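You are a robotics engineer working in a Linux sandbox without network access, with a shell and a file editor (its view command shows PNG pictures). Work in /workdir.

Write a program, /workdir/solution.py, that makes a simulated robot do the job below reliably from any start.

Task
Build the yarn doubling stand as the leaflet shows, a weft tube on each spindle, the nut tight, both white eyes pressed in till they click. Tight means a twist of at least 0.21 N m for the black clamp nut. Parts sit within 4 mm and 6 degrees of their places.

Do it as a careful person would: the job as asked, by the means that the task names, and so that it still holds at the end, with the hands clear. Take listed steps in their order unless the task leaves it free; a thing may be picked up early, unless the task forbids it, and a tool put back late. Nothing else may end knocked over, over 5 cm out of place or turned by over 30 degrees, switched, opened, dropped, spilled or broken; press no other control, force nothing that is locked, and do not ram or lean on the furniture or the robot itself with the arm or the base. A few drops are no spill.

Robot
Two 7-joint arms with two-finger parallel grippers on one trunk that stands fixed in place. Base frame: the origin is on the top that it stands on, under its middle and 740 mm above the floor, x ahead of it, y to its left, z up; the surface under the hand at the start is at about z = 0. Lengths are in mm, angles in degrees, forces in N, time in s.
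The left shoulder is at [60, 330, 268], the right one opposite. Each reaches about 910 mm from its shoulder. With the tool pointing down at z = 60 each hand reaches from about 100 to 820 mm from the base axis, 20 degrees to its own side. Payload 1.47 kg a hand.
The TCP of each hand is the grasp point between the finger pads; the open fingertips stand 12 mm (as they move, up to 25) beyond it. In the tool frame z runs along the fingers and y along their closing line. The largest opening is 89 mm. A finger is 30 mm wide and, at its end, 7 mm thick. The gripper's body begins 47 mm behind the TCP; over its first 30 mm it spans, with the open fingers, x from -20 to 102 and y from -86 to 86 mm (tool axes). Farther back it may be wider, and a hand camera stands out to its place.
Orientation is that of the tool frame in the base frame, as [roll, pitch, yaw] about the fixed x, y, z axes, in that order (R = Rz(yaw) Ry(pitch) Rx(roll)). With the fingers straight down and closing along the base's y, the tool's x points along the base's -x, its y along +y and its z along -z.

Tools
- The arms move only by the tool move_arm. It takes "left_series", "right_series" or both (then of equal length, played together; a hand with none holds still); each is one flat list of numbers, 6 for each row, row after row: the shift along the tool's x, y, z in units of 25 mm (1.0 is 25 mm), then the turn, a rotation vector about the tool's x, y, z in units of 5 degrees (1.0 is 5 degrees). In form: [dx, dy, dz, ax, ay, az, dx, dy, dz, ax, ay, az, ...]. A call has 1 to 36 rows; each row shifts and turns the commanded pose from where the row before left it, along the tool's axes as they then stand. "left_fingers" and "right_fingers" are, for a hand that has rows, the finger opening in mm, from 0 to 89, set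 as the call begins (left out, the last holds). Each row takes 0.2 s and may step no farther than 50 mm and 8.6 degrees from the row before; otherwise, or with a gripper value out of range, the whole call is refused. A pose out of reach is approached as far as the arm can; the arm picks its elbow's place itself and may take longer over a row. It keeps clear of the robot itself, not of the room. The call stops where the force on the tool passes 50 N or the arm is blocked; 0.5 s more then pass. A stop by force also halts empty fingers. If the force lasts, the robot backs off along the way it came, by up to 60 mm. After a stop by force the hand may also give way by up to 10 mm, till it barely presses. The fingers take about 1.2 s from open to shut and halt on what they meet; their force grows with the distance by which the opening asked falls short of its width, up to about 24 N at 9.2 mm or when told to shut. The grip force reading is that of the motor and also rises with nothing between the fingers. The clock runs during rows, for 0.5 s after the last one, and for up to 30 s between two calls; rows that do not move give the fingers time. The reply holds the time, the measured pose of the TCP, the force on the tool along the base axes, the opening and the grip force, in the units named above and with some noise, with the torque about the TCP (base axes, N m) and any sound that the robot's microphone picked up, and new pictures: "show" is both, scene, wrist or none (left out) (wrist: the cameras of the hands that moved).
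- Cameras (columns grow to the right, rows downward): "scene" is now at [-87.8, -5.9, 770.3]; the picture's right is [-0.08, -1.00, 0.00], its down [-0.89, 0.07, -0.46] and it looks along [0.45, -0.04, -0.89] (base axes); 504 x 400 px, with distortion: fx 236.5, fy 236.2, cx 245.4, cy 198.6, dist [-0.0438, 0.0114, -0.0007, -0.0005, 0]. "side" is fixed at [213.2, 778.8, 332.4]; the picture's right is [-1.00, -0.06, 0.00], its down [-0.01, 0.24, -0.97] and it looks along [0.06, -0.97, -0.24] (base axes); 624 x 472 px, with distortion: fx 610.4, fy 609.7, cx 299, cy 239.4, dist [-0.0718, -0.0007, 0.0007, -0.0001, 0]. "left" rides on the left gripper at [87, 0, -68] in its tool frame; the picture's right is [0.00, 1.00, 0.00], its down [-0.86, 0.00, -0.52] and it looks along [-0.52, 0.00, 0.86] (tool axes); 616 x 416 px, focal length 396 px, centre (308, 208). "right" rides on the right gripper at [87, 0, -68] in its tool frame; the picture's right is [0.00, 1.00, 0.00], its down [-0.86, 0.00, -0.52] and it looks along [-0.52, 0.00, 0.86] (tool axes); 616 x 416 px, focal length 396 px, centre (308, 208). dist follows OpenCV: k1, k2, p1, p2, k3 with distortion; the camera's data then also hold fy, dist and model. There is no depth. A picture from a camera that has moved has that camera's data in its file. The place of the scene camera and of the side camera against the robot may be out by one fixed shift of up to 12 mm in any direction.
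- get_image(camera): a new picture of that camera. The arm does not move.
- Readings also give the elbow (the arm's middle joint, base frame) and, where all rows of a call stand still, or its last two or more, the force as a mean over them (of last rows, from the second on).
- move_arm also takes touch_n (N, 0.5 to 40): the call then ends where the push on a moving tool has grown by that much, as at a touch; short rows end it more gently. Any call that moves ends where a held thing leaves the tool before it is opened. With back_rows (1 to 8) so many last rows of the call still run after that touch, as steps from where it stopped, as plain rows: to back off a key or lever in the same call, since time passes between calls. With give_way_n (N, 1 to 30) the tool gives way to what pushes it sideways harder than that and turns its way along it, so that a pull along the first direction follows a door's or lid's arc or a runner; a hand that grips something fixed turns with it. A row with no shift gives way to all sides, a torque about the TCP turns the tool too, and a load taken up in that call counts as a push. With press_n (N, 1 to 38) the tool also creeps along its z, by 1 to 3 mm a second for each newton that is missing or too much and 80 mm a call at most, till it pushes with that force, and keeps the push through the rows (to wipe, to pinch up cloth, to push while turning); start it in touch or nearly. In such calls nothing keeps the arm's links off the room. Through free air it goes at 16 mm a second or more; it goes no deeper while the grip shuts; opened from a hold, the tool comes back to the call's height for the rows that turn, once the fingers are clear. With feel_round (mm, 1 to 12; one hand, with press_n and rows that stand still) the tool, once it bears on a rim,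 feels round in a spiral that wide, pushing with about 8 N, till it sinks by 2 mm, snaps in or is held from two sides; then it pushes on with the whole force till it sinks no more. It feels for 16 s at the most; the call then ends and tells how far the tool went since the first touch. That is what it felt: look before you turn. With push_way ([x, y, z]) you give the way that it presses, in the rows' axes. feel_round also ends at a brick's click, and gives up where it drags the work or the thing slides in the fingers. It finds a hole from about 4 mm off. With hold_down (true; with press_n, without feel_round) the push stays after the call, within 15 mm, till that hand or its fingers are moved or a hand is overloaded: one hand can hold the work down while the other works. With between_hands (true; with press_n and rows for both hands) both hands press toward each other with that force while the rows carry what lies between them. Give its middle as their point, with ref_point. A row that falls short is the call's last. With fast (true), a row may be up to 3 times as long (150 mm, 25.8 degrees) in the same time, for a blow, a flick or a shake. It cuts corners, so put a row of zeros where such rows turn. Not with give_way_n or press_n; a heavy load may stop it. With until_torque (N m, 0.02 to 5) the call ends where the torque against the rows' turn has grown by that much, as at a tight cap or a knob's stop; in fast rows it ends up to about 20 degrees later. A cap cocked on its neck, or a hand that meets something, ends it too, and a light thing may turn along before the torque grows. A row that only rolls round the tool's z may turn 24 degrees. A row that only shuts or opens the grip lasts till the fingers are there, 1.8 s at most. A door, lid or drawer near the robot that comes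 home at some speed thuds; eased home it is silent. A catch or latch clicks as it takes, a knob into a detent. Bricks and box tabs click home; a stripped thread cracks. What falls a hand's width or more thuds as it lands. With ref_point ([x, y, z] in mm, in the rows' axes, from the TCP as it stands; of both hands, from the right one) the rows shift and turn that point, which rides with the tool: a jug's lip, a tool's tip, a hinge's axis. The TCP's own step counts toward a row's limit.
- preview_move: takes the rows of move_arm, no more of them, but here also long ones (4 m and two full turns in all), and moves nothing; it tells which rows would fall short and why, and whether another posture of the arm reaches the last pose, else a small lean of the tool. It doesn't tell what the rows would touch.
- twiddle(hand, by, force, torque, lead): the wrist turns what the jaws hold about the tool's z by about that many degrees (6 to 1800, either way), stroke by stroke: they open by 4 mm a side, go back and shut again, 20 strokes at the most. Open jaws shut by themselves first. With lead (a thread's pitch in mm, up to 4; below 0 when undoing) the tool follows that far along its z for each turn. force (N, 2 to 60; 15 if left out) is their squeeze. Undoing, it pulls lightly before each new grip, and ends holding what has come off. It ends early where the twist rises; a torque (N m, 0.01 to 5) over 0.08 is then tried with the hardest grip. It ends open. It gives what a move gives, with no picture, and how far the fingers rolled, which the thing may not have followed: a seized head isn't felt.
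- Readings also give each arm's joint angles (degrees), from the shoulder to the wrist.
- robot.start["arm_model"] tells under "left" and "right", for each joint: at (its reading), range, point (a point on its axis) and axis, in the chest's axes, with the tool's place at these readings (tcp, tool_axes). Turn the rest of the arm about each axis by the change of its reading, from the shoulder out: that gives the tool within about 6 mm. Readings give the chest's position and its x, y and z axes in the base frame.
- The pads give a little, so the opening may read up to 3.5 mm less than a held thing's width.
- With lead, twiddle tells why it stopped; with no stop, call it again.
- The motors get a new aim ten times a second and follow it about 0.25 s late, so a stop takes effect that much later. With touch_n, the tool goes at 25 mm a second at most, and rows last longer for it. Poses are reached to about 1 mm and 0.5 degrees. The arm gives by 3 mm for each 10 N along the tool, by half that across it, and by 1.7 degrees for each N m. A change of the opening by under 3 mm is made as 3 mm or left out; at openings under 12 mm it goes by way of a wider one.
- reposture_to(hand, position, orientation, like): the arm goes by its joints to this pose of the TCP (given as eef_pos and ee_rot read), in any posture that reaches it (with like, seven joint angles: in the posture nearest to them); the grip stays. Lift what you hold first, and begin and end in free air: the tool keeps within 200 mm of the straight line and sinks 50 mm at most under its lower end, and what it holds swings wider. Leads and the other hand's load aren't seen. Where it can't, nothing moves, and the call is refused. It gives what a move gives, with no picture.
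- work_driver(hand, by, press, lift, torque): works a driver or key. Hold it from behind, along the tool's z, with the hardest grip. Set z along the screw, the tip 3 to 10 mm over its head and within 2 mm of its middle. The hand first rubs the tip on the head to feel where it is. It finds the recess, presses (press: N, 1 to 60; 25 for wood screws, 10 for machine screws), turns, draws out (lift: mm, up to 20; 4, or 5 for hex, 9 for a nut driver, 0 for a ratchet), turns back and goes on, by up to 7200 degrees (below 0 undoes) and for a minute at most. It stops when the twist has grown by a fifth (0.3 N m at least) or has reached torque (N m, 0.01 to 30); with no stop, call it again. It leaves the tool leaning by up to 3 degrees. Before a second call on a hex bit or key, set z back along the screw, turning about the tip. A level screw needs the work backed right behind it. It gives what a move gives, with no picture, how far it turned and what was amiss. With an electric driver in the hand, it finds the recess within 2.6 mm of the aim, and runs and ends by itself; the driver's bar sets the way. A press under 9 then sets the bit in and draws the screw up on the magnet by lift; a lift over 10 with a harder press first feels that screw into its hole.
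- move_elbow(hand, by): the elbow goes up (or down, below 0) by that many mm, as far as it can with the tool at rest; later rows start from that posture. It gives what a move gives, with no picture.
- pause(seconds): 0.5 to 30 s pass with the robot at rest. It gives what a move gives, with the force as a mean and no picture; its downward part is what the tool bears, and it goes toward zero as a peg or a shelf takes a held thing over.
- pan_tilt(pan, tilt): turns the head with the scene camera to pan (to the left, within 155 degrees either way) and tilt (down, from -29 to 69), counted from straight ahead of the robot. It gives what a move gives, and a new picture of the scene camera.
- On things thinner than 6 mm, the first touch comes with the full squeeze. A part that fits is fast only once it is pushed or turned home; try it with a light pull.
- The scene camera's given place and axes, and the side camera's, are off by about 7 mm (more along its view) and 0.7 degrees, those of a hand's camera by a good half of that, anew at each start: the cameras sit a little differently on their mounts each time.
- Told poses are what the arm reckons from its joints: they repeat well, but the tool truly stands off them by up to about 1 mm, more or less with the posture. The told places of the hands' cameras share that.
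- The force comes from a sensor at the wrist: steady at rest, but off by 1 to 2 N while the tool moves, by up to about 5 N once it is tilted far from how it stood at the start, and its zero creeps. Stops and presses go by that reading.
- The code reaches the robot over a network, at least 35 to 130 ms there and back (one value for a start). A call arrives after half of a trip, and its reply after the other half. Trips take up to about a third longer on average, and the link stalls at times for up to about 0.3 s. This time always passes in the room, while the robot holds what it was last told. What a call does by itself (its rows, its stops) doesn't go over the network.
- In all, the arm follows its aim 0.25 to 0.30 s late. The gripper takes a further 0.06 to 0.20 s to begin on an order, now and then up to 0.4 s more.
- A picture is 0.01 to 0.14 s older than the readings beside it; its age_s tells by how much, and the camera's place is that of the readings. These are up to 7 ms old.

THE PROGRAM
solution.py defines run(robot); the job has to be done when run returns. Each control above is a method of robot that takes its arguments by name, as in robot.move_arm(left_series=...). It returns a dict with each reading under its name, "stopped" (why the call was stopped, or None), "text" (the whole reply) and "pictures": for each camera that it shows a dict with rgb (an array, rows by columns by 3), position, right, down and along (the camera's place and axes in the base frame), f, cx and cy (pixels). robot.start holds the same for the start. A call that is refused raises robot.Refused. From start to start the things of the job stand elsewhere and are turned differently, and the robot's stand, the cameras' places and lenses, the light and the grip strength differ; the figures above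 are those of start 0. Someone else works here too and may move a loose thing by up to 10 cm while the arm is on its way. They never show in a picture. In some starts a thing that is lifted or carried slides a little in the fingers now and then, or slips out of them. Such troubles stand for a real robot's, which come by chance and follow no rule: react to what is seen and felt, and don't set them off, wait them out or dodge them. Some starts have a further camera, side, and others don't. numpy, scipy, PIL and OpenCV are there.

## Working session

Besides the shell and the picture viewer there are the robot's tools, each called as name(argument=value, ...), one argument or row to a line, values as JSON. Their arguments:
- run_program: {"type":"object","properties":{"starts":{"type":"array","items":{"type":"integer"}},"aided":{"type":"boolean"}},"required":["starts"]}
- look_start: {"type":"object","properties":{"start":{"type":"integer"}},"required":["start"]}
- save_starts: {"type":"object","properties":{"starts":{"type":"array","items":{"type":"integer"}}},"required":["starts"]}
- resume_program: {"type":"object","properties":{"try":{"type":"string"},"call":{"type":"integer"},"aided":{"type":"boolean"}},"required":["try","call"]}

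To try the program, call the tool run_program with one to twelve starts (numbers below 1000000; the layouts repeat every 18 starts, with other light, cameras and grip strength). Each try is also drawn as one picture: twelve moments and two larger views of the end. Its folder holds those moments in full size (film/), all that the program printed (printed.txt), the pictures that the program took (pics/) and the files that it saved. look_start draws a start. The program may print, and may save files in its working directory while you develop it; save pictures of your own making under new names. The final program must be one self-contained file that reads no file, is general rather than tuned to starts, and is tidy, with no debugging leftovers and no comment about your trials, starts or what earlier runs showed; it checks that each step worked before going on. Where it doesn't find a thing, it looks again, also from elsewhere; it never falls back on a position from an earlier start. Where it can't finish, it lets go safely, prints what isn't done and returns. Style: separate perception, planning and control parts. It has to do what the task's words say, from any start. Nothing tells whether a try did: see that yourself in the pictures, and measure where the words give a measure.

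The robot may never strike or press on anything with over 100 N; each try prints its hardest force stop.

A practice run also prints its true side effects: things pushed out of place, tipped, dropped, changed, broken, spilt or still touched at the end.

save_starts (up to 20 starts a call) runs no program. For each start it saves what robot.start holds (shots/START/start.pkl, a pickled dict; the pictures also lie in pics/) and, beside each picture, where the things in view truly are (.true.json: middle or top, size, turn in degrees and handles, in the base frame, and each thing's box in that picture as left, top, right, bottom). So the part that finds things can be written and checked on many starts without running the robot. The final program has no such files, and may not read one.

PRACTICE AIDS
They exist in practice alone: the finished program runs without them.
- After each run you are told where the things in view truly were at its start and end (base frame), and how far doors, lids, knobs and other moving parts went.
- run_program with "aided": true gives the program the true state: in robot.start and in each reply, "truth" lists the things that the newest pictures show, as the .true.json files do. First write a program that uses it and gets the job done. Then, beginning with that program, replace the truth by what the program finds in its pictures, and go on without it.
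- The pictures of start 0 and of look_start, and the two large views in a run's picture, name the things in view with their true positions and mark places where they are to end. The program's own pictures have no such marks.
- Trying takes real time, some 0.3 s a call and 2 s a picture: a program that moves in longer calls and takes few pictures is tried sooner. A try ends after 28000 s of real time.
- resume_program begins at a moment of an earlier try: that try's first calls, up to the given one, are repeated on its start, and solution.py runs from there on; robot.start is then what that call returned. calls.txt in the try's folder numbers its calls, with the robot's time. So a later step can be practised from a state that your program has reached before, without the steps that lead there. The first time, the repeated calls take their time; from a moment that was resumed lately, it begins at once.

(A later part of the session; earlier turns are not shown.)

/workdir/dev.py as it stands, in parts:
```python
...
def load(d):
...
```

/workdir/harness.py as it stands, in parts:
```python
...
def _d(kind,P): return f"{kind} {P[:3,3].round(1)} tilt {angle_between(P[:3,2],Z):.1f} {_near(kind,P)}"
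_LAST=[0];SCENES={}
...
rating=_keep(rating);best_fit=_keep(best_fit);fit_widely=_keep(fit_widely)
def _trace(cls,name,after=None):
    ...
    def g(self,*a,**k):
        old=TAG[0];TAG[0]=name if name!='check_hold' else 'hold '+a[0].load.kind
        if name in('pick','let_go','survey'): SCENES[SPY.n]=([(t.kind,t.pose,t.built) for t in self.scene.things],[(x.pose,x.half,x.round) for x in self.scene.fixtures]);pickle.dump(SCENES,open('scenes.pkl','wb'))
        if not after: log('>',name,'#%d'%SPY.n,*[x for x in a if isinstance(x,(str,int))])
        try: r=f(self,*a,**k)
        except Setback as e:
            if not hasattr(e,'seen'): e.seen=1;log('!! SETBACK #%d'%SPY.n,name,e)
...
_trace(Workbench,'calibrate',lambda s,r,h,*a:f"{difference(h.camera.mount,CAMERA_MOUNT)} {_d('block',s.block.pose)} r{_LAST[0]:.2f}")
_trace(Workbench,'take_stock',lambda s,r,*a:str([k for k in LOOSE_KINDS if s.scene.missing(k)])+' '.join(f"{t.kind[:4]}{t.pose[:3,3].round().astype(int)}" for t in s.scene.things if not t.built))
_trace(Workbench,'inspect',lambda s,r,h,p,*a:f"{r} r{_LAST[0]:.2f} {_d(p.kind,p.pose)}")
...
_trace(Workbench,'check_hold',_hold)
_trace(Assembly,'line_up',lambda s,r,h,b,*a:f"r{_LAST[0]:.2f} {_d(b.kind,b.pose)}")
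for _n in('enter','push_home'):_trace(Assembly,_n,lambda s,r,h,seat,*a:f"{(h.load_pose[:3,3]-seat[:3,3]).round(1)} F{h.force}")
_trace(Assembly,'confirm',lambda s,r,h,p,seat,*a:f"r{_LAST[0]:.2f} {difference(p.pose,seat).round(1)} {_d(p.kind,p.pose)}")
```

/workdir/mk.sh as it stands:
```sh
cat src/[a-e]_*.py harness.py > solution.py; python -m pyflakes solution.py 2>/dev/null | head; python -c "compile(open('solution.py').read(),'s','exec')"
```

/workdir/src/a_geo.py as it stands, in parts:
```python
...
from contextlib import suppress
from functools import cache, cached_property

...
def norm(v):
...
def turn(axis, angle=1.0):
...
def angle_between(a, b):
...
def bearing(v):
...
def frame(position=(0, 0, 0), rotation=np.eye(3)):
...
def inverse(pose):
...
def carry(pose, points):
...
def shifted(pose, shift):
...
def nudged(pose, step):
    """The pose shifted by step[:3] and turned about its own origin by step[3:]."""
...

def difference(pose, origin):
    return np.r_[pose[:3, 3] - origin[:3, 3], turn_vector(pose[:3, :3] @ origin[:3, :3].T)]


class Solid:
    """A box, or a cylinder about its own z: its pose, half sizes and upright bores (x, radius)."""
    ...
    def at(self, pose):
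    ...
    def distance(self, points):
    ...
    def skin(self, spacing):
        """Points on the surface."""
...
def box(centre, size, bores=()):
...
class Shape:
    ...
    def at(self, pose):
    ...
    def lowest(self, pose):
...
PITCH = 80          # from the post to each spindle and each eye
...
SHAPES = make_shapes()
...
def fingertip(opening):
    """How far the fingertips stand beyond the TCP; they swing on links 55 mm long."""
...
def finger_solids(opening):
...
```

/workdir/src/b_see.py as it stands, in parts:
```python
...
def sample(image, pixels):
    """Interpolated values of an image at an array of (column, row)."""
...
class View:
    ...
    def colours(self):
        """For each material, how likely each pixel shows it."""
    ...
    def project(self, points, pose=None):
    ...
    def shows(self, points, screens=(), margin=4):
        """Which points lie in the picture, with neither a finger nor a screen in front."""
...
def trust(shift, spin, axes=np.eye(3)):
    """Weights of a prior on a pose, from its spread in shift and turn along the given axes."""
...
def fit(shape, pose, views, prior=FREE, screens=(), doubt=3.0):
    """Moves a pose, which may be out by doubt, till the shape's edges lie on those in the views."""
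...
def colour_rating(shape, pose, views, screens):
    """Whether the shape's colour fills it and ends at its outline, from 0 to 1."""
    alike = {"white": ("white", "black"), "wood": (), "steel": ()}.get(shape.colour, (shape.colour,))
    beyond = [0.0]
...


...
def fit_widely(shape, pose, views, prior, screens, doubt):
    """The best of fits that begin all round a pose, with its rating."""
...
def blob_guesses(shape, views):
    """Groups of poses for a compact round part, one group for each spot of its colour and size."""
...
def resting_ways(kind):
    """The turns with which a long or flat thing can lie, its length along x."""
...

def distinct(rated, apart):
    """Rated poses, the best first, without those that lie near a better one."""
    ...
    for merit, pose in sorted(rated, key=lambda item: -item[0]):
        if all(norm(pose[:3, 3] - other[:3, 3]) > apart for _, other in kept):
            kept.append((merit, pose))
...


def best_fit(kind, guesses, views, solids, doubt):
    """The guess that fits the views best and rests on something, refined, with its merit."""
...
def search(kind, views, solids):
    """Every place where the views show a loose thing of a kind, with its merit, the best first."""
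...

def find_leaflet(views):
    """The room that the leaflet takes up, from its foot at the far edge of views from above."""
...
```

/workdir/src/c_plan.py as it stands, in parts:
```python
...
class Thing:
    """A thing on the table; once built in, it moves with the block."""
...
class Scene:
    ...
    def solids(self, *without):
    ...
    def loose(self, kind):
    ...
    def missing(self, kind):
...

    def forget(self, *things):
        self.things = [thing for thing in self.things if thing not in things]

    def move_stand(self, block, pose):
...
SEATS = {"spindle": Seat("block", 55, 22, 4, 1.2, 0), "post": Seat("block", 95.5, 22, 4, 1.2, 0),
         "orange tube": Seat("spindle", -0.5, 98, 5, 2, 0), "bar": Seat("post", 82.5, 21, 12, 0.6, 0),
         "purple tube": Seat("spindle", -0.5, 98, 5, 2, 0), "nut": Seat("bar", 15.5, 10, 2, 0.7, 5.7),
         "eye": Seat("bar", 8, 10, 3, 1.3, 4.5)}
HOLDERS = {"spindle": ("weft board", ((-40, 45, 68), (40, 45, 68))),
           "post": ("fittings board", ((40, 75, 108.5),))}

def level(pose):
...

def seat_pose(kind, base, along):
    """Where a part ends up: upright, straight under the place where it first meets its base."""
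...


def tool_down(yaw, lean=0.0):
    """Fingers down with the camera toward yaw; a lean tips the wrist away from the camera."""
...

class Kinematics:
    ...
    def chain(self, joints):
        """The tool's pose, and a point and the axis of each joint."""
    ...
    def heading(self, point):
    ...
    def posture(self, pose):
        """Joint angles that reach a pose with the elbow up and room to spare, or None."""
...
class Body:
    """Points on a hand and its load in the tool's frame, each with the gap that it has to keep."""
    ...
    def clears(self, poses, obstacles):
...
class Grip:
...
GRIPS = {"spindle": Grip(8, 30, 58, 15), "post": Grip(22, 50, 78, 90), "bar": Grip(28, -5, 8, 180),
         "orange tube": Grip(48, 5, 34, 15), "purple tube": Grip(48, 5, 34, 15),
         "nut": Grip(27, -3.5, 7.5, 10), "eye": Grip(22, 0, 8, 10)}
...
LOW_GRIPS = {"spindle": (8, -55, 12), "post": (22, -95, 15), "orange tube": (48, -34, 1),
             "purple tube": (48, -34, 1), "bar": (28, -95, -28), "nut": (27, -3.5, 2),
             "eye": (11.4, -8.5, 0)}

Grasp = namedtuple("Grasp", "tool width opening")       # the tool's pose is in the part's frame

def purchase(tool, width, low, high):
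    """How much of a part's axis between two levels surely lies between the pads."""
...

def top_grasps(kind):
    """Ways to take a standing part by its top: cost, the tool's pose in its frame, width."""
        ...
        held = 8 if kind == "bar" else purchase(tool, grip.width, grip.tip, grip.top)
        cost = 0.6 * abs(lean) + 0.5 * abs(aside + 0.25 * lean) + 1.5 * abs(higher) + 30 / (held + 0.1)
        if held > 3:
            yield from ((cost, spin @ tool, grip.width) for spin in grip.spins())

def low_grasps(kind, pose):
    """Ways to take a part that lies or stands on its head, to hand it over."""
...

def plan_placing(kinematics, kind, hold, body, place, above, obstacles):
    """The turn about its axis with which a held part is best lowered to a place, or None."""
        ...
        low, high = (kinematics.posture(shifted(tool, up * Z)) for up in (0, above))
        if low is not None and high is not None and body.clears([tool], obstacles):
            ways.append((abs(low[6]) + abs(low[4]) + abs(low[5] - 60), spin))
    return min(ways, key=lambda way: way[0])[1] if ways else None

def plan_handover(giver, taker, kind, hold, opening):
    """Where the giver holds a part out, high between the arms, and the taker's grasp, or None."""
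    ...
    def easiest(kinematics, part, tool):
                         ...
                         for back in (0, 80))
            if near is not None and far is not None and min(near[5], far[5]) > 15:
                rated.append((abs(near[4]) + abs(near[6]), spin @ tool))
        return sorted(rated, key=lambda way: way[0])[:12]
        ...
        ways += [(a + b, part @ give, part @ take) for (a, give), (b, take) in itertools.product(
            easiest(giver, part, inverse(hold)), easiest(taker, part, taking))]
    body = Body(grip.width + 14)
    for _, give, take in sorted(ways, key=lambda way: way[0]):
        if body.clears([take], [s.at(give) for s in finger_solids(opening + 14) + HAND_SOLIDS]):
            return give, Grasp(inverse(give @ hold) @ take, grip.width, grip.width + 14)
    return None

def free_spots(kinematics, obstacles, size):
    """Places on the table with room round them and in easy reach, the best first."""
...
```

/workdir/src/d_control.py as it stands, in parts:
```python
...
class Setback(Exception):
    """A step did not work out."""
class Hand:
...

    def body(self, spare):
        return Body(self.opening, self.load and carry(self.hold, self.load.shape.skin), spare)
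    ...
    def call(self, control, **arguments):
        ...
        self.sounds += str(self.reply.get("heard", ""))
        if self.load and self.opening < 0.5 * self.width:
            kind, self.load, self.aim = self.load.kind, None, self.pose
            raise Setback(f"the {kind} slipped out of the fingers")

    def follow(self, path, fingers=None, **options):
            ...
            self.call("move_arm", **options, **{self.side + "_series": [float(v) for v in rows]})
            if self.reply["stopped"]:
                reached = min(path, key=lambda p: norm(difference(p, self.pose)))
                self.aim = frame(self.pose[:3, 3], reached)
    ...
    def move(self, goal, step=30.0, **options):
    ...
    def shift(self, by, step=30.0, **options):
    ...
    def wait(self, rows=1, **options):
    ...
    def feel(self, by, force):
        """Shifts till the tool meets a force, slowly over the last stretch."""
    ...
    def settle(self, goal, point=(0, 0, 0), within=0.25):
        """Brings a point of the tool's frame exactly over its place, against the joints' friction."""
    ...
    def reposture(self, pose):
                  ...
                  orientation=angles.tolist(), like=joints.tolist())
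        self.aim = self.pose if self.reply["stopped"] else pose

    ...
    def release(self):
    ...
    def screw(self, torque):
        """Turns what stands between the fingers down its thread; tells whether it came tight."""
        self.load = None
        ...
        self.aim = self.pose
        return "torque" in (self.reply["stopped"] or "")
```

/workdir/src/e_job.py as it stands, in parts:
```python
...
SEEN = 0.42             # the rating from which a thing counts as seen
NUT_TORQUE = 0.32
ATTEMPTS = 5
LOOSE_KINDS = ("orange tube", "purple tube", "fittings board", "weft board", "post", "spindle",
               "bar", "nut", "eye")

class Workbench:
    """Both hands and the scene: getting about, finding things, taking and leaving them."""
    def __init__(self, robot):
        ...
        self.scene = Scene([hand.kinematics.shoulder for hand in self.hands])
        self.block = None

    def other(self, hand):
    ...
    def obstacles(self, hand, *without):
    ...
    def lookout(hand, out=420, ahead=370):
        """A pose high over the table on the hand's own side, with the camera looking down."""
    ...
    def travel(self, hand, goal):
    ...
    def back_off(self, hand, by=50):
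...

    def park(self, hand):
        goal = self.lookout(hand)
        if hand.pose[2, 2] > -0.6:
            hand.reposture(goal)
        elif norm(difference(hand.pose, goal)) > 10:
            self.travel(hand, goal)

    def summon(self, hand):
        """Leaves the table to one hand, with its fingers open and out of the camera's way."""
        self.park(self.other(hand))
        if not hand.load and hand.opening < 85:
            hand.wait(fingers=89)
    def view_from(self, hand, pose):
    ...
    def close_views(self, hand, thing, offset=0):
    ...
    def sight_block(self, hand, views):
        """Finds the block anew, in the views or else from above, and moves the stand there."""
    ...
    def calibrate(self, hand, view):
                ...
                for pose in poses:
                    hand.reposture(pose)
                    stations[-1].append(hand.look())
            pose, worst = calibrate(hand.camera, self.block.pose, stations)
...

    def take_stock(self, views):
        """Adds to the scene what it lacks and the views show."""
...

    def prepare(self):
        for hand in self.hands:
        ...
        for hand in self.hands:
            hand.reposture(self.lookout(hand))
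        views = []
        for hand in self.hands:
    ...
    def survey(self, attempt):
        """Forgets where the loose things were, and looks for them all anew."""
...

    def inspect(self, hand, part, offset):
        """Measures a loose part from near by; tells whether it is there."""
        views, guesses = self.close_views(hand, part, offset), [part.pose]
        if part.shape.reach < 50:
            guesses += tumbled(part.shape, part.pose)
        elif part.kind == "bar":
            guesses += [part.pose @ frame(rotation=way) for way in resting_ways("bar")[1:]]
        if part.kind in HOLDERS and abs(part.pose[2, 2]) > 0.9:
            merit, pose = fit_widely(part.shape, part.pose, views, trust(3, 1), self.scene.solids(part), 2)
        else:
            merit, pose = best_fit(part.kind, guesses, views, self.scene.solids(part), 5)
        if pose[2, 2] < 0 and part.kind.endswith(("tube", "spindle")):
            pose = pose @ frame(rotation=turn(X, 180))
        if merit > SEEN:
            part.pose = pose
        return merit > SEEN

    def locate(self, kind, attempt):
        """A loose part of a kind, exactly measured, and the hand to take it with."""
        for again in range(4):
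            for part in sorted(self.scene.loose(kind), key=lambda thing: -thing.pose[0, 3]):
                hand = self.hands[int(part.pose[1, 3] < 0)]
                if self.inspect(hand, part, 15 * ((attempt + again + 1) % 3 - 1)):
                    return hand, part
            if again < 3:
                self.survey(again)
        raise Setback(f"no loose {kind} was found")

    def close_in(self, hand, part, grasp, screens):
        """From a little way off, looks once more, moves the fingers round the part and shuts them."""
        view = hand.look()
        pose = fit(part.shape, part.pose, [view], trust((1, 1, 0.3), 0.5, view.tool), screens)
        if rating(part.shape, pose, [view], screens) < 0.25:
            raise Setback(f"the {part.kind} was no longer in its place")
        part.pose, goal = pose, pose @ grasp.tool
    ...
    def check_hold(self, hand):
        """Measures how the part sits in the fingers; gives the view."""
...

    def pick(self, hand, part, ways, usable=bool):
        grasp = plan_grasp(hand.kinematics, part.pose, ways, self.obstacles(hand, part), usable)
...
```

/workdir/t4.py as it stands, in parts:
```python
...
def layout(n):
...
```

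```bash
cd /workdir && cp -r src src_012 && python - <<'E'
import re
def sub(f,a,b):
    s=open(f).read();assert s.count(a)==1,(f,a,s.count(a));open(f,'w').write(s.replace(a,b))
def between(f,a,b,new):
    s=open(f).read();i=s.index(a);j=s.index(b,i) if b else len(s);open(f,'w').write(s[:i]+new+s[j:])
open('ed.py','w').write('''def sub(f,a,b):
    s=open(f).read();assert s.count(a)==1,(f,a,s.count(a));open(f,'w').write(s.replace(a,b))
def between(f,a,b,new):
    s=open(f).read();i=s.index(a);j=s.index(b,i) if b else len(s);open(f,'w').write(s[:i]+new+s[j:])
A,B,C,D,E=('src/'+x+'.py' for x in 'a_geo b_see c_plan d_control e_job'.split())
''')
C='src/c_plan.py'
sub(C,'''    def forget(self, *things):''','''    def vacancies(self, kind, *without):
        """The free places for a kind of part in the holders on the boards."""
        board, places = HOLDERS.get(kind, (None, ()))
        poses = [holder.pose @ frame(place) for holder in self.loose(board) for place in places]
        taken = [thing.pose for thing in self.loose(kind) if thing not in without]
        return [pose for pose in poses if all(apart(pose, other) > 20 for other in taken)]

    def forget(self, *things):''')
sub(C,'''           "post": ("fittings board", ((40, 75, 108.5),))}''','''           "post": ("fittings board", ((40, 75, 108.5),)),
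           "eye": ("fittings board", ((10, -70, 18), (60, -70, 18)))}
SLENDER = ("spindle", "post")''')
between(C,'def seat_pose(','def tool_down','''class Place:
    """Where one part belongs: on which thing, how far along it, and how far the work has got."""

    def __init__(self, kind, base, along):
        self.kind, self.base, self.along, self.seat = kind, base, along, SEATS[kind]
        self.part, self.fast = None, not self.seat.proud

    @property
    def pose(self):
        """Upright, and straight under the point where the part first meets its base."""
        rise = self.seat.depth - SHAPES[self.kind].half[2]
        mouth = self.base.pose @ frame((self.along, 0, self.seat.height + rise))
        return shifted(level(mouth), -rise * Z)


''')
between(C,'def low_grasps(','def plan_placing','''def crosswise(kind, pose):
    """The turns with which the fingers come from above and close across a part as it lies: a frame
    whose z is the part's length, the tool's turn in that frame, its lean, the width and a cost."""
    axes = frame(rotation=turn(Y, 90 if kind == "bar" else 0))
    for angle, lean in itertools.product(range(0, 360, min(GRIPS[kind].symmetry, 90)),
                                         range(-170, 181, 10)):
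        slant = pose[2, :3] @ axes[:3, :3] @ tool_down(angle, lean)
        width = 16 if kind == "bar" and angle % 180 else GRIPS[kind].width
        if slant[2] < -0.64:
            yield axes, tool_down(angle, lean), lean, width, 20 * (norm(slant[:2]) + abs(slant[1]))


def low_grasps(kind, pose):
    """Ways to take a part by its lower end, to hand it over."""
    narrowest, low, high = LOW_GRIPS[kind]
    for (axes, rotation, lean, width, cost), aside in itertools.product(crosswise(kind, pose), ASIDES):
        if abs(lean) < 50:
            continue
        width, across = min(width, narrowest), abs(np.sin(np.radians(lean)))
        beyond = min(width / 2 - 1.1, 6) * (across > 0.7)
        tool = frame(rotation=rotation) @ frame((aside, 0, beyond - fingertip(width)))
        pad = carry(tool, box((0, 0, fingertip(width) - 20), (30, 0, 40)).skin(1))
        top = pad[norm(pad[:, :2]) < SHAPES[kind].half[1], 2].max()
        tool = shifted(tool, (high - 0.6 - across ** 2 - top) * Z)
        held = purchase(tool, width, low, high)
        if held > 1.5:
            yield cost + 80 / held, axes @ tool, width


def any_grasps(kind, pose):
    """Ways to take a part about its middle, only to move it to a better spot."""
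    grip = GRIPS[kind]
    low, high = (grip.tip, grip.top) if SHAPES[kind].reach < 20 else (-30, 30)
    for (axes, rotation, lean, width, cost), aside, share in itertools.product(
            crosswise(kind, pose), ASIDES, (0.3, 0.2, 0.1)):
        beyond = max(share * width, 2)
        tool = frame((0, 0, (low + high) / 2), rotation) @ frame((aside, 0, beyond - fingertip(width)))
        held = purchase(tool, width, low, high)
        yield cost + 0.1 * abs(lean) + 40 / held + 10 / beyond, axes @ tool, width


def plan_grasp(kinematics, pose, ways, obstacles, usable=bool):
    """The best of the ways to take a part that the hand has room and reach for, or None."""
    best, least, body = None, np.inf, cache(Body)
    for cost, local, width in sorted(ways, key=lambda way: way[0]):
        if cost >= least:
            break
        way_in = [pose @ local @ frame((0, 0, -back)) for back in (0, 15, 35, 60)]
        shut = body(width).room(way_in[0], obstacles, 2.5) if way_in[0][2, 2] < -0.64 else -1
        joints = kinematics.posture(way_in[0]) if shut >= 0 else None
        if joints is None or abs(joints[6]) > 145 or cost + (joints[6] / 90) ** 2 >= least:
            continue
        for extra in (14, 7) if kinematics.posture(way_in[-1]) is not None else ():
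            room = min(shut, *(body(width + extra).room(p, obstacles, 2.5) for p in way_in))
            total = cost + (joints[6] / 90) ** 2 + 1.5 * (2.5 - room) + 0.2 * (14 - extra)
            grasp = Grasp(local, width, width + extra)
            if room >= 0 and total < least - 0.2 and usable(grasp):
                best, least = grasp, total
    return best


def well_held(kind, hold, width):
    """Whether a part that is held by its top can be built in without a new grip."""
    if kind == "nut":
        error = abs(hold[:3, 3] - inverse(GRIPS[kind].tool())[:3, 3])
        return hold[2, 2] < -0.997 and (error < (2, 2, 3)).all()
    fingers = np.vstack([solid.skin(50) for solid in finger_solids(width)])
    return kind != "eye" or carry(inverse(hold), fingers)[:, 2].min() > -3.5


''')
sub(C,'''Grasp = namedtuple(''','''ASIDES = (0, -6, 6, -11, 11)    # places across the width of the pads
Grasp = namedtuple(''')
sub(C,'''            if near is not None and far is not None and min(near[5], far[5]) > 15:
                rated.append((abs(near[4]) + abs(near[6]), spin @ tool))''','''            if all(joints is not None and 15 < joints[5] < 115 for joints in (near, far)):
                rated.append((abs(near[4:] - (0, 60, 0)).sum(), spin @ tool))''')
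sub('src/a_geo.py','''def difference(pose''','''def apart(pose, other):
    return norm(pose[:3, 3] - other[:3, 3])


def difference(pose''')
B='src/b_see.py'
sub(B,'def distinct(rated, apart):','def distinct(rated, spacing):')
sub(B,'norm(pose[:3, 3] - other[:3, 3]) > apart for','apart(pose, other) > spacing for')
sub(B,'def find_leaflet(','''def bare(views, spot, radius):
    """Whether the views show nothing but table round a spot."""
    points = spot + box((0, 0, 0), (2 * radius, 2 * radius, 0)).skin(10)
    seen = [sample(view.colours["table"], view.project(points)) * view.shows(points) for view in views]
    return np.max(seen, 0).mean() > 0.9


def find_leaflet(''')
E
cat > t6.py <<'E'
exec(open('t4.py').read().split('def plan(')[0])
def plan(K,sc,t):
    i=int(t.pose[1,3]<0);t0=time.time();ob=sc.solids(t);k=t.kind
    tiers=[('top',i,top_grasps(k) if t.pose[2,2]>.4 else (),bool),('low',i,low_grasps(k,t.pose),lambda g:plan_handover(K[i],K[1-i],k,inverse(g.tool),g.width)),('any',i,any_grasps(k,t.pose),bool),('far',1-i,any_grasps(k,t.pose),bool)]
    for name,j,ways,us in tiers:
        g=plan_grasp(K[j],t.pose,ways,ob,us)
        if g: break
    tm='(%.0fs)'%(time.time()-t0) if time.time()-t0>15 else ''
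    if g is None: return 'NONE r%.0f'%norm(t.pose[:2,3]-K[i].shoulder[:2])+tm
    return name+'%.0f/%.0f'%(angle_between((t.pose@g.tool)[:3,2],-Z),angle_between(g.tool[:3,2],-Z))+('*' if name=='top' and not well_held(k,inverse(g.tool),g.width) else '')+tm
def fromrun(d,n,lay):
    S=pickle.load(open('runs/%s/scenes.pkl'%d,'rb'))[n];K,sc=layout(lay);sc.things=[Thing(k,P) for k,P,b in S[0]]
    for t,x in zip(sc.things,S[0]):t.built=x[2]
    sc.fixtures=[Solid(*x) for x in S[1]];return K,sc
if __name__=='__main__':
  if sys.argv[1]=='0':
    for d,n,lay,k in (('012_start51',360,15,'eye'),('012_start50',270,14,'nut'),('012_start36',413,0,'eye'),('012_start53',381,17,'eye')):
        K,sc=fromrun(d,n,lay);print(d,plan(K,sc,sc.loose(k)[0]),flush=True)
  else:
    rng=np.random.default_rng(int(sys.argv[1]))
    L=(('eye',[turn(Y,90)]),('eye',[turn(Y,59)]),('eye',[turn(Y,180),turn(Y,0)]),('nut',[turn(Y,180),turn(Y,90),turn(Y,32)])),(('spindle',[turn(Y,90)]),('post',[turn(Y,90)]),('orange tube',[turn(Y,90)]),('bar',[turn(X,90),turn(X,180),turn(X,0)]))
    for k,ways in L[int(sys.argv[1])%2]:
        o=[]
        while len(o)<14:
            K,sc=layout(rng.integers(18));t=sc.loose(k)[0];P=frame((rng.uniform(110,330),rng.uniform(-450,-150),0),turn(Z,rng.uniform(0,360))@ways[len(o)%len(ways)]);t.pose=shifted(P,(rng.choice([0,6])-t.shape.lowest(P))*Z)
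            for x in sc.things[:]:
                if x.kind in ('post','bar') and k in('eye','nut'): sc.forget(x)
            d=[s.distance(carry(t.pose,t.shape.skin)).min() for s in sc.solids(t)]
            if abs(min(d))<.1 and d[3]>15: o.append(plan(K,sc,t))
        print(k,*o,sep='|',flush=True)
E
python t6.py 0; (timeout 500 python t6.py 1 > o1.txt &  timeout 500 python t6.py 2 >o2.txt; wait); cat o2.txt o1.txt
```

```text
012_start51 any20/110
012_start50 any29/60
012_start36 top44/16*
012_start53 low20/160
eye|any10/80|low0/90|any30/60|any20/90|low0/90|any44/50|far20/90|low31/100|any30/60|low0/90|low10/100|any20/70|low10/90|low20/90
eye|any32/90|top35/40*|any21/80|top44/16*|top43/16*|top27/32*|top36/24*|top43/16*|top35/24*|any31/90|top43/16*|any31/90|any31/90|top43/16*
eye|low20/160|top24/24*|low10/170|top16/16*|low10/170|top0/0|low0/180|top0/0|low20/160|top16/16*|low0/180|top16/16*|low0/180|top16/16*
nut|low20/160|low10/90|top20/24*|low0/180|any30/120|top32/0*|low10/170|low0/90|top32/0*|low0/180|low10/100|top32/0*|low10/170|low0/90
spindle|far0/90|far0/90|low0/90|far0/90|NONE r132|NONE r157|far0/90|far10/80|far0/90|low0/90|low0/90|NONE r159|low0/90|far0/90
post|NONE r286|low40/130|low0/90|low0/90|any40/50|NONE r211|low20/110|any30/60|far0/90|low40/130|NONE r271|far0/90|low0/90|any30/60
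orange tube|low0/90|low15/90|low31/80(79s)|low31/80(61s)|low10/80|low0/90|low10/100|low10/100|low18/80(35s)|low10/100|low15/90|low30/120|low25/70(21s)|low18/80(18s)
bar|low10/90|far10/170|top8/8|low10/90|low30/150|top0/0|NONE r194|far0/180|top0/0|any0/90|low10/170|NONE r100|any0/90|low0/180
```

```bash
cd /workdir && python - <<'E'
exec(open('ed.py').read())
# move well_held ahead of top_grasps and use it in the cost
s=open(C).read();i=s.index('def well_held');j=s.index('def plan_placing');w=s[i:j];s=s[:i]+s[j:];s=s.replace('def top_grasps(',w+'def top_grasps(');open(C,'w').write(s)
sub(C,'''        cost = 0.6 * abs(lean) + 0.5 * abs(aside + 0.25 * lean) + 1.5 * abs(higher) + 30 / (held + 0.1)
''','''        cost = (0.6 * abs(lean) + 0.5 * abs(aside + 0.25 * lean) + 1.5 * abs(higher)
                + 30 / (held + 0.1) + (0 if well_held(kind, inverse(tool), grip.width) else 4))
''')
sub(D,'''        if self.load and self.opening < 0.5 * self.width:
            kind, self.load, self.aim = self.load.kind, None, self.pose
''','''        if self.load and (self.opening < 0.5 * self.width or "left the tool" in self.stop):
            kind, self.load, self.aim = self.load.kind, None, self.pose
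            self.wait(fingers=self.width + 13)
''')
sub(D,'''    @property
    def load_pose(self):''','''    @property
    def stop(self):
        return self.reply["stopped"] or ""

    @property
    def load_pose(self):''')
sub(D,'''            if self.reply["stopped"]:
                reached''','''            if self.stop:
                reached''')
sub(D,'''self.pose if self.reply["stopped"] else pose''','''self.pose if self.stop else pose''')
sub(D,'''"torque" in (self.reply["stopped"] or "")''','''"torque" in self.stop and abs(self.reply["fingers rolled"]) < 45''')
sub(D,'''"""Turns what stands between the fingers down its thread; tells whether it came tight."""''','''"""Turns what stands between the fingers down its thread; tells whether it was tight."""''')
between(E,'LOOSE_KINDS =','class Workbench','\n\n')
sub(E,'''        self.block = None
''','''        self.block, self.overview = None, []
''')
between(E,'    def park(','    def summon','''    def park(self, hand):
        if norm(difference(hand.pose, self.lookout(hand))) > 10:
            self.travel(hand, self.lookout(hand))

    def reposture(self, hand, goal):
        try:
            hand.reposture(goal)
        except Setback:
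            self.travel(hand, goal)

''')
sub(E,'''                    hand.reposture(pose)
''','''                    self.reposture(hand, pose)
''')
sub(E,'''            hand.reposture(self.lookout(hand))
''','''            self.reposture(hand, self.lookout(hand))
''')
between(E,'    def take_stock(','    def prepare','''    def note(self, kind, found):
        self.scene.things += [Thing(kind, pose) for merit, pose in found[:self.scene.missing(kind)]
                              if merit > SEEN]

    def take_stock(self, views):
        """Adds to the scene what it lacks and the views show: first in the holders, then all over."""
        scene, self.overview = self.scene, views
        for kind in ("orange tube", "purple tube", "fittings board", "weft board"):
            if scene.missing(kind):
                self.note(kind, search(kind, views, scene.solids()))
        for kind in HOLDERS:
            self.note(kind, search_at(kind, scene.vacancies(kind), views, scene.solids()))
        for kind in ("bar", "nut", "eye", *SLENDER):
            if scene.missing(kind):
                self.note(kind, search(kind, views, scene.solids()))

''')
between(E,'    def inspect(','    def close_in','''    def inspect(self, hand, part, offset):
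        """Measures a loose part from near by; tells whether it is there."""
        views, solids = self.close_views(hand, part, offset), self.scene.solids(part)
        if part.kind in SLENDER and abs(part.pose[2, 2]) > 0.9:
            merit, pose = fit_widely(part.shape, part.pose, views, trust(3, 1), solids, 2)
        else:
            guesses = [part.pose, *self.scene.vacancies(part.kind, part)]
            if part.shape.reach < 50:
                guesses += itertools.chain(*blob_guesses(part.shape, views))
            elif part.kind == "bar":
                guesses += [part.pose @ frame(rotation=way) for way in resting_ways("bar")[1:]]
            elif part.kind == "post":
                guesses += [part.pose @ frame((0, 0, -21), turn(X, 180))]
            guesses = [guess for guess in guesses if apart(guess, part.pose) < 25]
            merit, pose = best_fit(part.kind, guesses, views, solids, 5)
        if pose[2, 2] < 0 and part.kind.endswith(("tube", "spindle")):
            pose = pose @ frame(rotation=turn(X, 180))
        if merit > SEEN:
            part.pose = pose
        return merit > SEEN

    def locate(self, place, attempt):
        """A loose part for a place, exactly measured, and the hand that is next to it."""
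        for again in range(4):
            for part in sorted(self.scene.loose(place.kind),
                               key=lambda thing: (thing is not place.part, -thing.pose[0, 3])):
                hand = self.hands[int(part.pose[1, 3] < 0)]
                if self.inspect(hand, part, 15 * ((attempt + again + 1) % 3 - 1)):
                    return hand, part
            if again < 3:
                self.survey(again)
        raise Setback(f"no loose {place.kind} was found")

''')
between(E,'    def pick(',None,'''    def lift(self, hand, by):
        """Draws the held part clear, and lets go of it where it is caught."""
        if hand.shift(by, 4, touch_n=10):
            part = hand.release()
            self.scene.things.append(part)
            raise Setback(f"the {part.kind} caught on something")

    def pick(self, hand, part, ways, usable=bool):
        """Takes a part in the best of the ways; tells whether there was room for one."""
        grasp = plan_grasp(hand.kinematics, part.pose, ways, self.scene.solids(part), usable)
        if grasp is None:
            return False
        self.park(self.other(hand))
        hand.wait(fingers=grasp.opening)
        self.travel(hand, stand_off(part, grasp, 18))
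        self.close_in(hand, part, grasp, self.scene.solids(part))
        self.scene.forget(part)
        self.check_hold(hand)
        self.lift(hand, 45 * (part.pose[:3, 2] if part.pose[2, 2] > 0.995 else Z))
        self.check_hold(hand)
        return True

    def plan_handover(self, giver, kind, grasp):
        return plan_handover(giver.kinematics, self.other(giver).kinematics, kind, grasp)

    def hand_over(self, giver):
        """Passes a part that is held by its lower end to the other hand, which takes its top."""
        taker, part = self.other(giver), giver.load
        plan = self.plan_handover(giver, part.kind, Grasp(inverse(giver.hold), giver.width, None))
        if plan is None:
            raise Setback(f"the {part.kind} cannot be handed over")
        meeting, grasp = plan
        self.travel(giver, self.lookout(giver, 220))
        self.travel(giver, meeting)
        self.check_hold(giver)
        part.pose = giver.load_pose
        taker.wait(fingers=grasp.opening)
        self.travel(taker, stand_off(part, grasp, 70))
        taker.move(stand_off(part, grasp, 12), 10)
        self.close_in(taker, part, grasp, [s.at(giver.pose) for s in finger_solids(giver.opening)])
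        giver.release()
        self.back_off(giver, 80)
        self.park(giver)
        self.check_hold(taker)
        self.travel(taker, self.lookout(taker, 220))
        return taker

    def put_down(self, hand, places=()):
        """Sets the held part into one of the places, or else on a free spot of the table."""
        part, size = hand.load, norm(hand.load.shape.half)
        spots = [spot for spot in free_spots(hand.kinematics, self.obstacles(hand), size)
                 if bare(self.overview, spot, size + 10)][:8]
        for attitude in resting_attitudes(part.kind, hand.load_pose):
            places = [*places, *(shifted(attitude, s - part.shape.lowest(attitude) * Z) for s in spots)]
        for place in places:
            spin = plan_placing(hand.kinematics, part.kind, hand.hold, Body(hand.width + 13),
                                shifted(place, Z), 45, self.obstacles(hand))
            if spin is not None:
                self.travel(hand, shifted(place @ spin @ inverse(hand.hold), 45 * Z))
                hand.feel(-52 * Z, 3)
                self.scene.things.append(hand.release())
                self.back_off(hand, 70)
                return
        raise Setback(f"there is no room to put the {part.kind} down")

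    def fetch(self, place, attempt):
        """Gets a loose part for a place into a hand, held squarely by its top; gives that hand."""
        kind = place.kind
        for _ in range(4):
            hand, part = self.locate(place, attempt)
            place.part = part
            by_top = part.pose[2, 2] > 0.4 and self.pick(hand, part, top_grasps(kind))
            if not by_top and self.pick(hand, part, low_grasps(kind, part.pose),
                                        partial(self.plan_handover, hand, kind)):
                hand, by_top = self.hand_over(hand), True
            if by_top and well_held(kind, hand.hold, hand.width):
                return hand
            if not (by_top or self.pick(hand, part, any_grasps(kind, part.pose))):
                hand = self.other(hand)
                if not self.pick(hand, part, any_grasps(kind, part.pose)):
                    break
            self.put_down(hand)
        raise Setback(f"there is no room to take hold of the {kind}")

    def let_go(self):
        """Frees both hands, putting back what they hold, and parks them."""
        for hand in sorted(self.hands, key=lambda hand: bool(hand.load)):
            if norm(difference(hand.pose, self.lookout(hand))) > 10:
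                with suppress(Setback):
                    self.back_off(hand, 45)
            with suppress(Setback):
                if hand.load:
                    self.park(hand)
                    kind = hand.load.kind
                    self.put_down(hand, self.scene.vacancies(kind) if kind in SLENDER else ())
            with suppress(Setback):
                self.park(hand)


class Assembly:
    """The leaflet's steps."""

    # Where to try a seat's mouth, in units of its play, along and across the camera's line of sight.
    TRIES = np.array([(0, 0), (1, 0), (-1, 0), (0, 1), (0, -1), (0, 0), (2, 0), (-2, 0), (1.2, 1),
                      (-1.2, -1), (1.2, -1), (-1.2, 1), (3, 0), (-3, 0)])

    def __init__(self, bench):
        self.bench, self.scene, self.fitted = bench, bench.scene, {}

    def line_up(self, hand, place):
        """Carries the held part over its seat and measures both; gives the part's turn there."""
        bench, block = self.bench, self.bench.block
        above, aside = place.seat.depth + 25, 36 * (hand.load.shape.half[0] > 20)
        for _ in range(3):
            spin = plan_placing(hand.kinematics, place.kind, hand.hold, Body(hand.width + 13),
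                                place.pose, above, bench.obstacles(hand, place.base))
            if spin is None:
                raise Setback(f"the seat of the {place.kind} is out of reach")
            tool = shifted(place.pose @ spin @ inverse(hand.hold), above * Z)
            bench.travel(hand, tool @ frame((0, aside, 0)))
            views = [bench.check_hold(hand)]
            for thing in dict.fromkeys((block, place.base)):
                screens = self.scene.solids(thing) + hand.load.shape.at(hand.load_pose)
                pose = fit(thing.shape, thing.pose, views, trust((5, 5, 0.5), (0.02, 0.02, 3)), screens)
                if rating(thing.shape, pose, views, screens) < 0.25:
                    break
                if thing is block:
                    self.scene.move_stand(block, pose)
                thing.pose = pose
            else:
                return spin
            bench.sight_block(hand, [bench.view_from(hand, bench.lookout(hand, 20))])
        raise Setback(f"the seat of the {place.kind} was not seen")

    def enter(self, hand, place, spin):
        """Feels for the mouth of the seat; tells whether the held part went in."""
        foot, seat = -hand.load.shape.half * Z, place.seat
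        for offset in seat.play * self.TRIES:
            for _ in range(3):
                hold = hand.hold
                tool = shifted(place.pose @ spin @ inverse(hold), (seat.depth + 4) * Z)
                hand.settle(shifted(tool, turn(Z, bearing(tool[:3, 0]))[:, :2] @ offset), carry(hold, foot))
                self.bench.check_hold(hand)
                if norm(carry(hand.hold, foot) - carry(hold, foot)) < 0.6:
                    break
            hand.shift(-(seat.mouth + 7) * Z, 0.7, touch_n=5)
            inside = place.pose[2, 3] + seat.depth - hand.load_pose[2, 3]
            if inside > seat.mouth:
                return True
            hand.shift(max(inside + 4, 2) * Z, 2)
        return False

    @staticmethod
    def push_home(hand, place):
        """Slides the held part down its seat; tells whether it met the bottom."""
        for force, twist in ((7, 2), (10, -4), (12, 2), (15, 0)):
            if not hand.feel((place.pose[2, 3] - hand.load_pose[2, 3] - 9) * Z, force):
                return False
            if hand.load_pose[2, 3] - place.pose[2, 3] < place.seat.proud + 2.4:
                return True
            hand.move(nudged(hand.aim, np.r_[0.15 * hand.force[:2], 2, 0, 0, twist]))
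        return False

    def insert(self, hand, place):
        """Brings the held part into its seat, as far as a light push takes it, and lets go."""
        for _ in range(2):
            hand.sounds = ""
            if self.enter(hand, place, self.line_up(hand, place)) and self.push_home(hand, place):
                self.scene.things.append(hand.release())
                place.fast = place.fast or (place.kind == "eye" and hand.heard_click())
                return
            self.bench.lift(hand, (place.pose[2, 3] + place.seat.depth + 25 - hand.load_pose[2, 3]) * Z)
        raise Setback(f"the {place.kind} did not go into its seat")

    def tighten(self, hand, place):
        """Runs the nut down till the torque is reached, and reached again without further turn."""
        grip, axis = GRIPS["nut"], place.pose[:3, 3] * (1, 1, 0)
        tool = frame(carry(place.part.pose, grip.tool()[:3, 3]), tool_down(hand.kinematics.heading(axis)))
        if apart(hand.pose, tool) > 10:
            hand.wait(fingers=grip.width + 14)
            self.bench.travel(hand, shifted(tool, 35 * Z))
            hand.feel(-35 * Z, 3)
        for _ in range(7):
            hand.settle(frame(axis + hand.pose[2, 3] * Z, tool_down(bearing(hand.pose[:3, 0]))), within=0.6)
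            if hand.screw(NUT_TORQUE):
                self.bench.back_off(hand, 70)
                return
            if hand.pose[2, 3] < (place.pose @ grip.tool())[2, 3] - 4:
                break
        raise Setback("the nut did not come tight")

    def click_in(self, hand, eye):
        """Presses on the eye's head with shut fingers till it clicks."""
        top = carry(eye.pose, eye.shape.half * Z)
        hand.wait(fingers=0)
        self.bench.travel(hand, frame(top + (fingertip(0) + 14) * Z,
                                      tool_down(hand.kinematics.heading(top))))
        rest, hand.sounds = hand.force[2], ""
        hand.feel(-20 * Z, 3)
        for _ in range(25):
            if hand.heard_click() or hand.force[2] - rest > 30:
                break
            hand.shift(-1.5 * Z, 0.5)
        hand.shift(45 * Z, 3)
        if not hand.heard_click():
            raise Setback("the eye did not click")

    def sits(self, hand, place, proud=0.0):
        """Looks at a place from near by; tells whether its part is in it, or that much above it."""
        bench, part = self.bench, place.part
        for offset in (0, 30):
            views = bench.close_views(hand, Thing(place.kind, place.pose), offset)
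            fits = [fit_widely(part.shape, shifted(place.pose, up * Z), views, trust(3, 2),
                               self.scene.solids(part), 1.5) for up in (0, 5)]
            merit, pose = max(fits, key=lambda item: item[0])
            if merit > SEEN:
                self.scene.forget(part)
                self.scene.things.append(part)
                part.pose, error = pose, difference(pose, place.pose)
                if norm(error[:2]) < 3.5 and error[2] < 2.5 + proud and norm(error[3:5]) < 5 + proud:
                    return True
            if not offset:
                bench.sight_block(hand, [bench.view_from(hand, bench.lookout(hand, 20))])
        return False

    def install(self, place, attempt):
        bench, proud = self.bench, place.seat.proud
        hand = bench.hands[int(place.pose[1, 3] < 0)]
        if not (place.part and self.sits(hand, place, proud)):
            hand = bench.fetch(place, attempt)
            self.insert(hand, place)
            if place.kind != "nut":
                bench.back_off(hand, 70)
            if place.kind == "eye" and not place.fast and not self.sits(hand, place, proud):
                raise Setback("the eye is not in its hole")
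        if not place.fast and place.kind == "nut":
            self.tighten(hand, place)
        elif not place.fast:
            self.click_in(hand, place.part)
        place.fast = True
        if not self.sits(hand, place):
            raise Setback(f"the {place.kind} does not sit in its place")

    def step(self, kind, end):
        """Builds in one part, at an end of the block (1 or -1) or in its middle (0)."""
        carrier = SEATS[kind].base
        base = self.fitted.get((carrier, end)) or self.fitted.get((carrier, 0), self.bench.block)
        place = Place(kind, base, 0 if carrier == "spindle" else end * PITCH)
        for attempt in range(ATTEMPTS):
            try:
                self.install(place, attempt)
                self.fitted[kind, end], place.part.built = place.part, True
                return
            except Setback as setback:
                print(f"Setback: {setback}.")
                self.bench.let_go()
        raise Setback(f"the {kind} could not be fitted")


def run(robot):
    bench = Workbench(robot)
    assembly = Assembly(bench)
    steps = [("spindle", -1), ("spindle", 1), ("purple tube", -1), ("orange tube", 1), ("post", 0),
             ("bar", 0), ("nut", 0), ("eye", 1), ("eye", -1)]
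    try:
        bench.prepare()
        if bench.block.pose[1, 0] < 0:
            bench.block.pose = bench.block.pose @ frame(rotation=turn(Z, 180))
        while steps:
            assembly.step(*steps[0])
            steps.pop(0)
        print("The stand is built.")
    except Setback as setback:
        print(f"Stopped, as {setback}. Not done: {', '.join(kind for kind, _ in steps)}.")
    bench.let_go()
''')
sub(A,'import cache, cached_property','import cache, cached_property, partial')
sub(D,'''    def body(self, spare):''','''    def heard_click(self):
        return "snap" in self.sounds or "click" in self.sounds

    def body(self, spare):''')
sub(B,'def bare(','''def search_at(kind, poses, views, solids):
    """How well the views show a thing of a kind at each of the poses, the best first."""
    shape = SHAPES[kind]
    fits = [fit_widely(shape, pose, views, trust(1, 0.5), solids, 2) for pose in poses]
    return distinct([(merit * colour_rating(shape, pose, views, solids), pose)
                     for merit, pose in fits], 15)


def bare(''')
sub(B,'''    alike = {"white"''','''    if shape.colour == "steel":
        return 1.0
    alike = {"white"''')
sub(B,''', "wood": (), "steel": ()}''',''', "wood": ()}''')
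sub(C,'def plan_handover(giver, taker, kind, hold, opening):','def plan_handover(giver, taker, kind, held):')
sub(C,'easiest(giver, part, inverse(hold))','easiest(giver, part, held.tool)')
sub(C,'finger_solids(opening + 14) + HAND','finger_solids(held.width + 14) + HAND')
sub(C,'Grasp(inverse(give @ hold) @ take,','Grasp(held.tool @ inverse(give) @ take,')
sub(C,'def plan_placing(','''def stand_off(part, grasp, gap):
    """The tool's pose for a grasp, drawn back till the fingertips are a gap short of the part."""
    overlap = fingertip(18) - carry(inverse(grasp.tool), part.shape.skin)[:, 2].min()
    return part.pose @ grasp.tool @ frame((0, 0, -overlap - gap))


def plan_placing(''')
sub(C,'''        if low is not None and high is not None and body.clears([tool], obstacles):
            ways.append((abs(low[6]) + abs(low[4]) + abs(low[5] - 60), spin))''','''        if low is not None and high is not None and body.clears([tool], obstacles):
            ways.append((abs(low[4:] - (0, 60, 0)).sum() + 5 * angle_between(tool[:3, 2], -Z), spin))''')
sub(C,'def free_spots(','''def resting_attitudes(kind, pose):
    """The turns in which to put down a held part: upright where it can stand so, else as it is."""
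    attitudes = [frame(rotation=turn(Z, yaw) @ pose[:3, :3]) for yaw in (0, 60, -60, 120, -120)]
    upright = pose[2, 2] > (0.7 if kind in SLENDER else 0.4)
    return [level(attitude) for attitude in attitudes if upright] + attitudes


def free_spots(''')
H='harness.py'
sub(H,"str([k for k in LOOSE_KINDS if","str([k for k in SHAPES if")
sub(H,"*[x for x in a if isinstance(x,(str,int))])","*[getattr(x,'kind',x) for x in a if isinstance(x,(str,int,Place))])")
sub(H,"lambda s,r,h,b,*a:f\"r{_LAST[0]:.2f} {_d(b.kind,b.pose)}\"","lambda s,r,h,p,*a:f\"r{_LAST[0]:.2f} {_d(p.base.kind,p.base.pose)}\"")
between(H,"for _n in('enter','push_home')",None,'''_ph=Assembly.push_home;Assembly.push_home=lambda s,*a:_ph(*a)
for _n in('enter','push_home'):_trace(Assembly,_n,lambda s,r,h,p,*a:f"{r} {(h.load_pose[:3,3]-p.pose[:3,3]).round(1)} F{h.force}")
_trace(Assembly,'sits',lambda s,r,h,p,*a:f"{r} r{_LAST[0]:.2f} {difference(p.part.pose,p.pose).round(1)} {_d(p.kind,p.part.pose)}")
''')
s=open('t6.py').read().replace("plan_handover(K[i],K[1-i],k,inverse(g.tool),g.width)","plan_handover(K[i],K[1-i],k,g)");open('t6.py','w').write(s)
E
sh mk.sh; cat t1.py | head -30; cat t3.py | head -30; sed -n 30,60p dev.py
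```

```text
exec(open('dev.py').read())
TABLE=box((300,0,-50),(2000,2000,100))
for d in DATA[int(sys.argv[1])::2]:
    V=load(d);tr=alltruth(V[:1]+V);S=[v for v in V if v.tag=='survey'];sol=[TABLE,cylinder(62,0,330,(60,330)),cylinder(62,0,330,(60,-330))];t0=time.time();o=[]
    L=find_leaflet(S);sol+=L
    for k in ('block','orange tube','purple tube','fittings board','weft board','bar','nut','eye'):
        r=search(k,S,sol);n=2 if k=='eye' else 1
        x=k[:4]
        for m,P in r[:n]:
            sol+=SHAPES[k].at(P)
            e,T,tl=min(((norm(P[:3,3]-T[:3,3]),T,tl) for kk,T,tl in tr if kk==k),key=lambda x:x[0])
            x+=' %.2f/%.0f'%(m,e)
            a=wrap(bearing(P[:3,0])-bearing(T[:3,0])) if 'board' in k else angle_between(P[:3,2],Z)-tl
            if abs(a)>5 and abs(abs(a)-180*('tube' in k))>25*('tube' in k):x+='!%.0f'%a
        if len(r)>n:x+=' (%.2f)'%r[n][0]
        o.append(x)
    print(d[-2:],'|'.join(o).replace('0.','.'),'%.0fs'%(time.time()-t0),flush=True)
exec(open('dev.py').read())
from collections import defaultdict
TABLE=box((300,0,-50),(2000,2000,100));OFF=defaultdict(list);RES={}
for d in DATA[int(sys.argv[1])::2]:
    V=load(d);tr=alltruth(V);o=[];t0=time.time()
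    for tag in sorted(set(v.tag for v in V if v.tag.startswith('see'))):
        S=[v for v in V if v.tag==tag];k=tag[4:].rstrip('2')
        i=min((i for i,x in enumerate(tr) if x[0]==k),key=lambda i:norm(S[0].project(tr[i][1][:3,3])-S[0].centre))
        _,T,tl=tr[i];sol=[TABLE,cylinder(62,0,330,(60,330)),cylinder(62,0,330,(60,-330))]+[s for j,(kk,P,_) in enumerate(tr) if j!=i for s in SHAPES[kk].at(P)]
        if k in('post','spindle'): r=[fit_widely(SHAPES[k],T,S,trust(3,1),sol,2)]
        else:
            G=shifted(T,np.random.uniform(-2.5,2.5,3));r=[best_fit(k,[G]+(tumbled(SHAPES[k],G) if k!='bar' else []),S,sol,5)]
        if not r: o.append(k[:3]+' NONE');continue
        m,P=r[0];a=angle_between(P[:3,2],Z);RES[d,tag]=P
        if 'tube' in k:a=min(a,180-a)
        o.append('%s %.2f/%.1f'%(k[:3],m,norm(P[:3,3]-T[:3,3]))+('!%.0f(%d)'%(a,tl) if abs(a-tl)>2 else '')+(str((P-T)[:3,3].round(1)) if norm((P-T)[:3,3])>1.9 else ''))
        for c in contours(SHAPES[k],P,S,sol):
            c.match(3);mm=c.offset*norm(carry(P,c.local)-c.view.pose[:3,3])/396
            for l,x,ol,cl in zip(c.local,mm,c.outline,c.clearness):
                if k not in('bar','post'):OFF[k[-4:],round(float(np.hypot(*l[:2])),1),int(np.sign(l[2]*P[2,2])),bool(ol)].append((x,cl))
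    print(d[-2:],'|'.join(o).replace('0.','.'),'%.0fs'%(time.time()-t0),flush=True)
pickle.dump(RES,open('res%s.pkl'%sys.argv[1],'wb'))
if 0:
  for k,x in sorted(OFF.items()):
    if len(x)>100:print(k,len(x),np.median(x,0))
        c=Contour(sh,T,v,screens)
        for p,ol in zip((c.pixels-o)*s,c.outline): cv2.circle(im,(int(p[0]*16),int(p[1]*16)),14,(0,0,255) if ol else (255,255,0),-1,cv2.LINE_AA,4)
    return im
def sheet(ims,cols,f='pics/a.png'):
    h=max(i.shape[0] for i in ims);w=max(i.shape[1] for i in ims)
    M=np.zeros((h*((len(ims)+cols-1)//cols),w*min(cols,len(ims)),3),np.uint8)
    for k,i in enumerate(ims):M[k//cols*h:k//cols*h+i.shape[0],k%cols*w:k%cols*w+i.shape[1]]=i
    cv2.imwrite(f,M)
def load(d):
    t,V=loadrec(d)
    M=pickle.load(open('mounts.pkl','rb'))
    for v in V: v.camera.mount=M.get((d,v.side),v.rec['mount'])
    return V
DATA=sorted(glob.glob('runs/009*')+glob.glob('runs/010*'))
def alltruth(V):
    n={}
    for v in V:
        tp=tposes(v.truth)
        for k in set(x[0] for x in tp):
            l=[x for x in tp if x[0]==k]
            if len(l)>=len(n.get(k,[])): n[k]=l
    return [x for l in n.values() for x in l]
```

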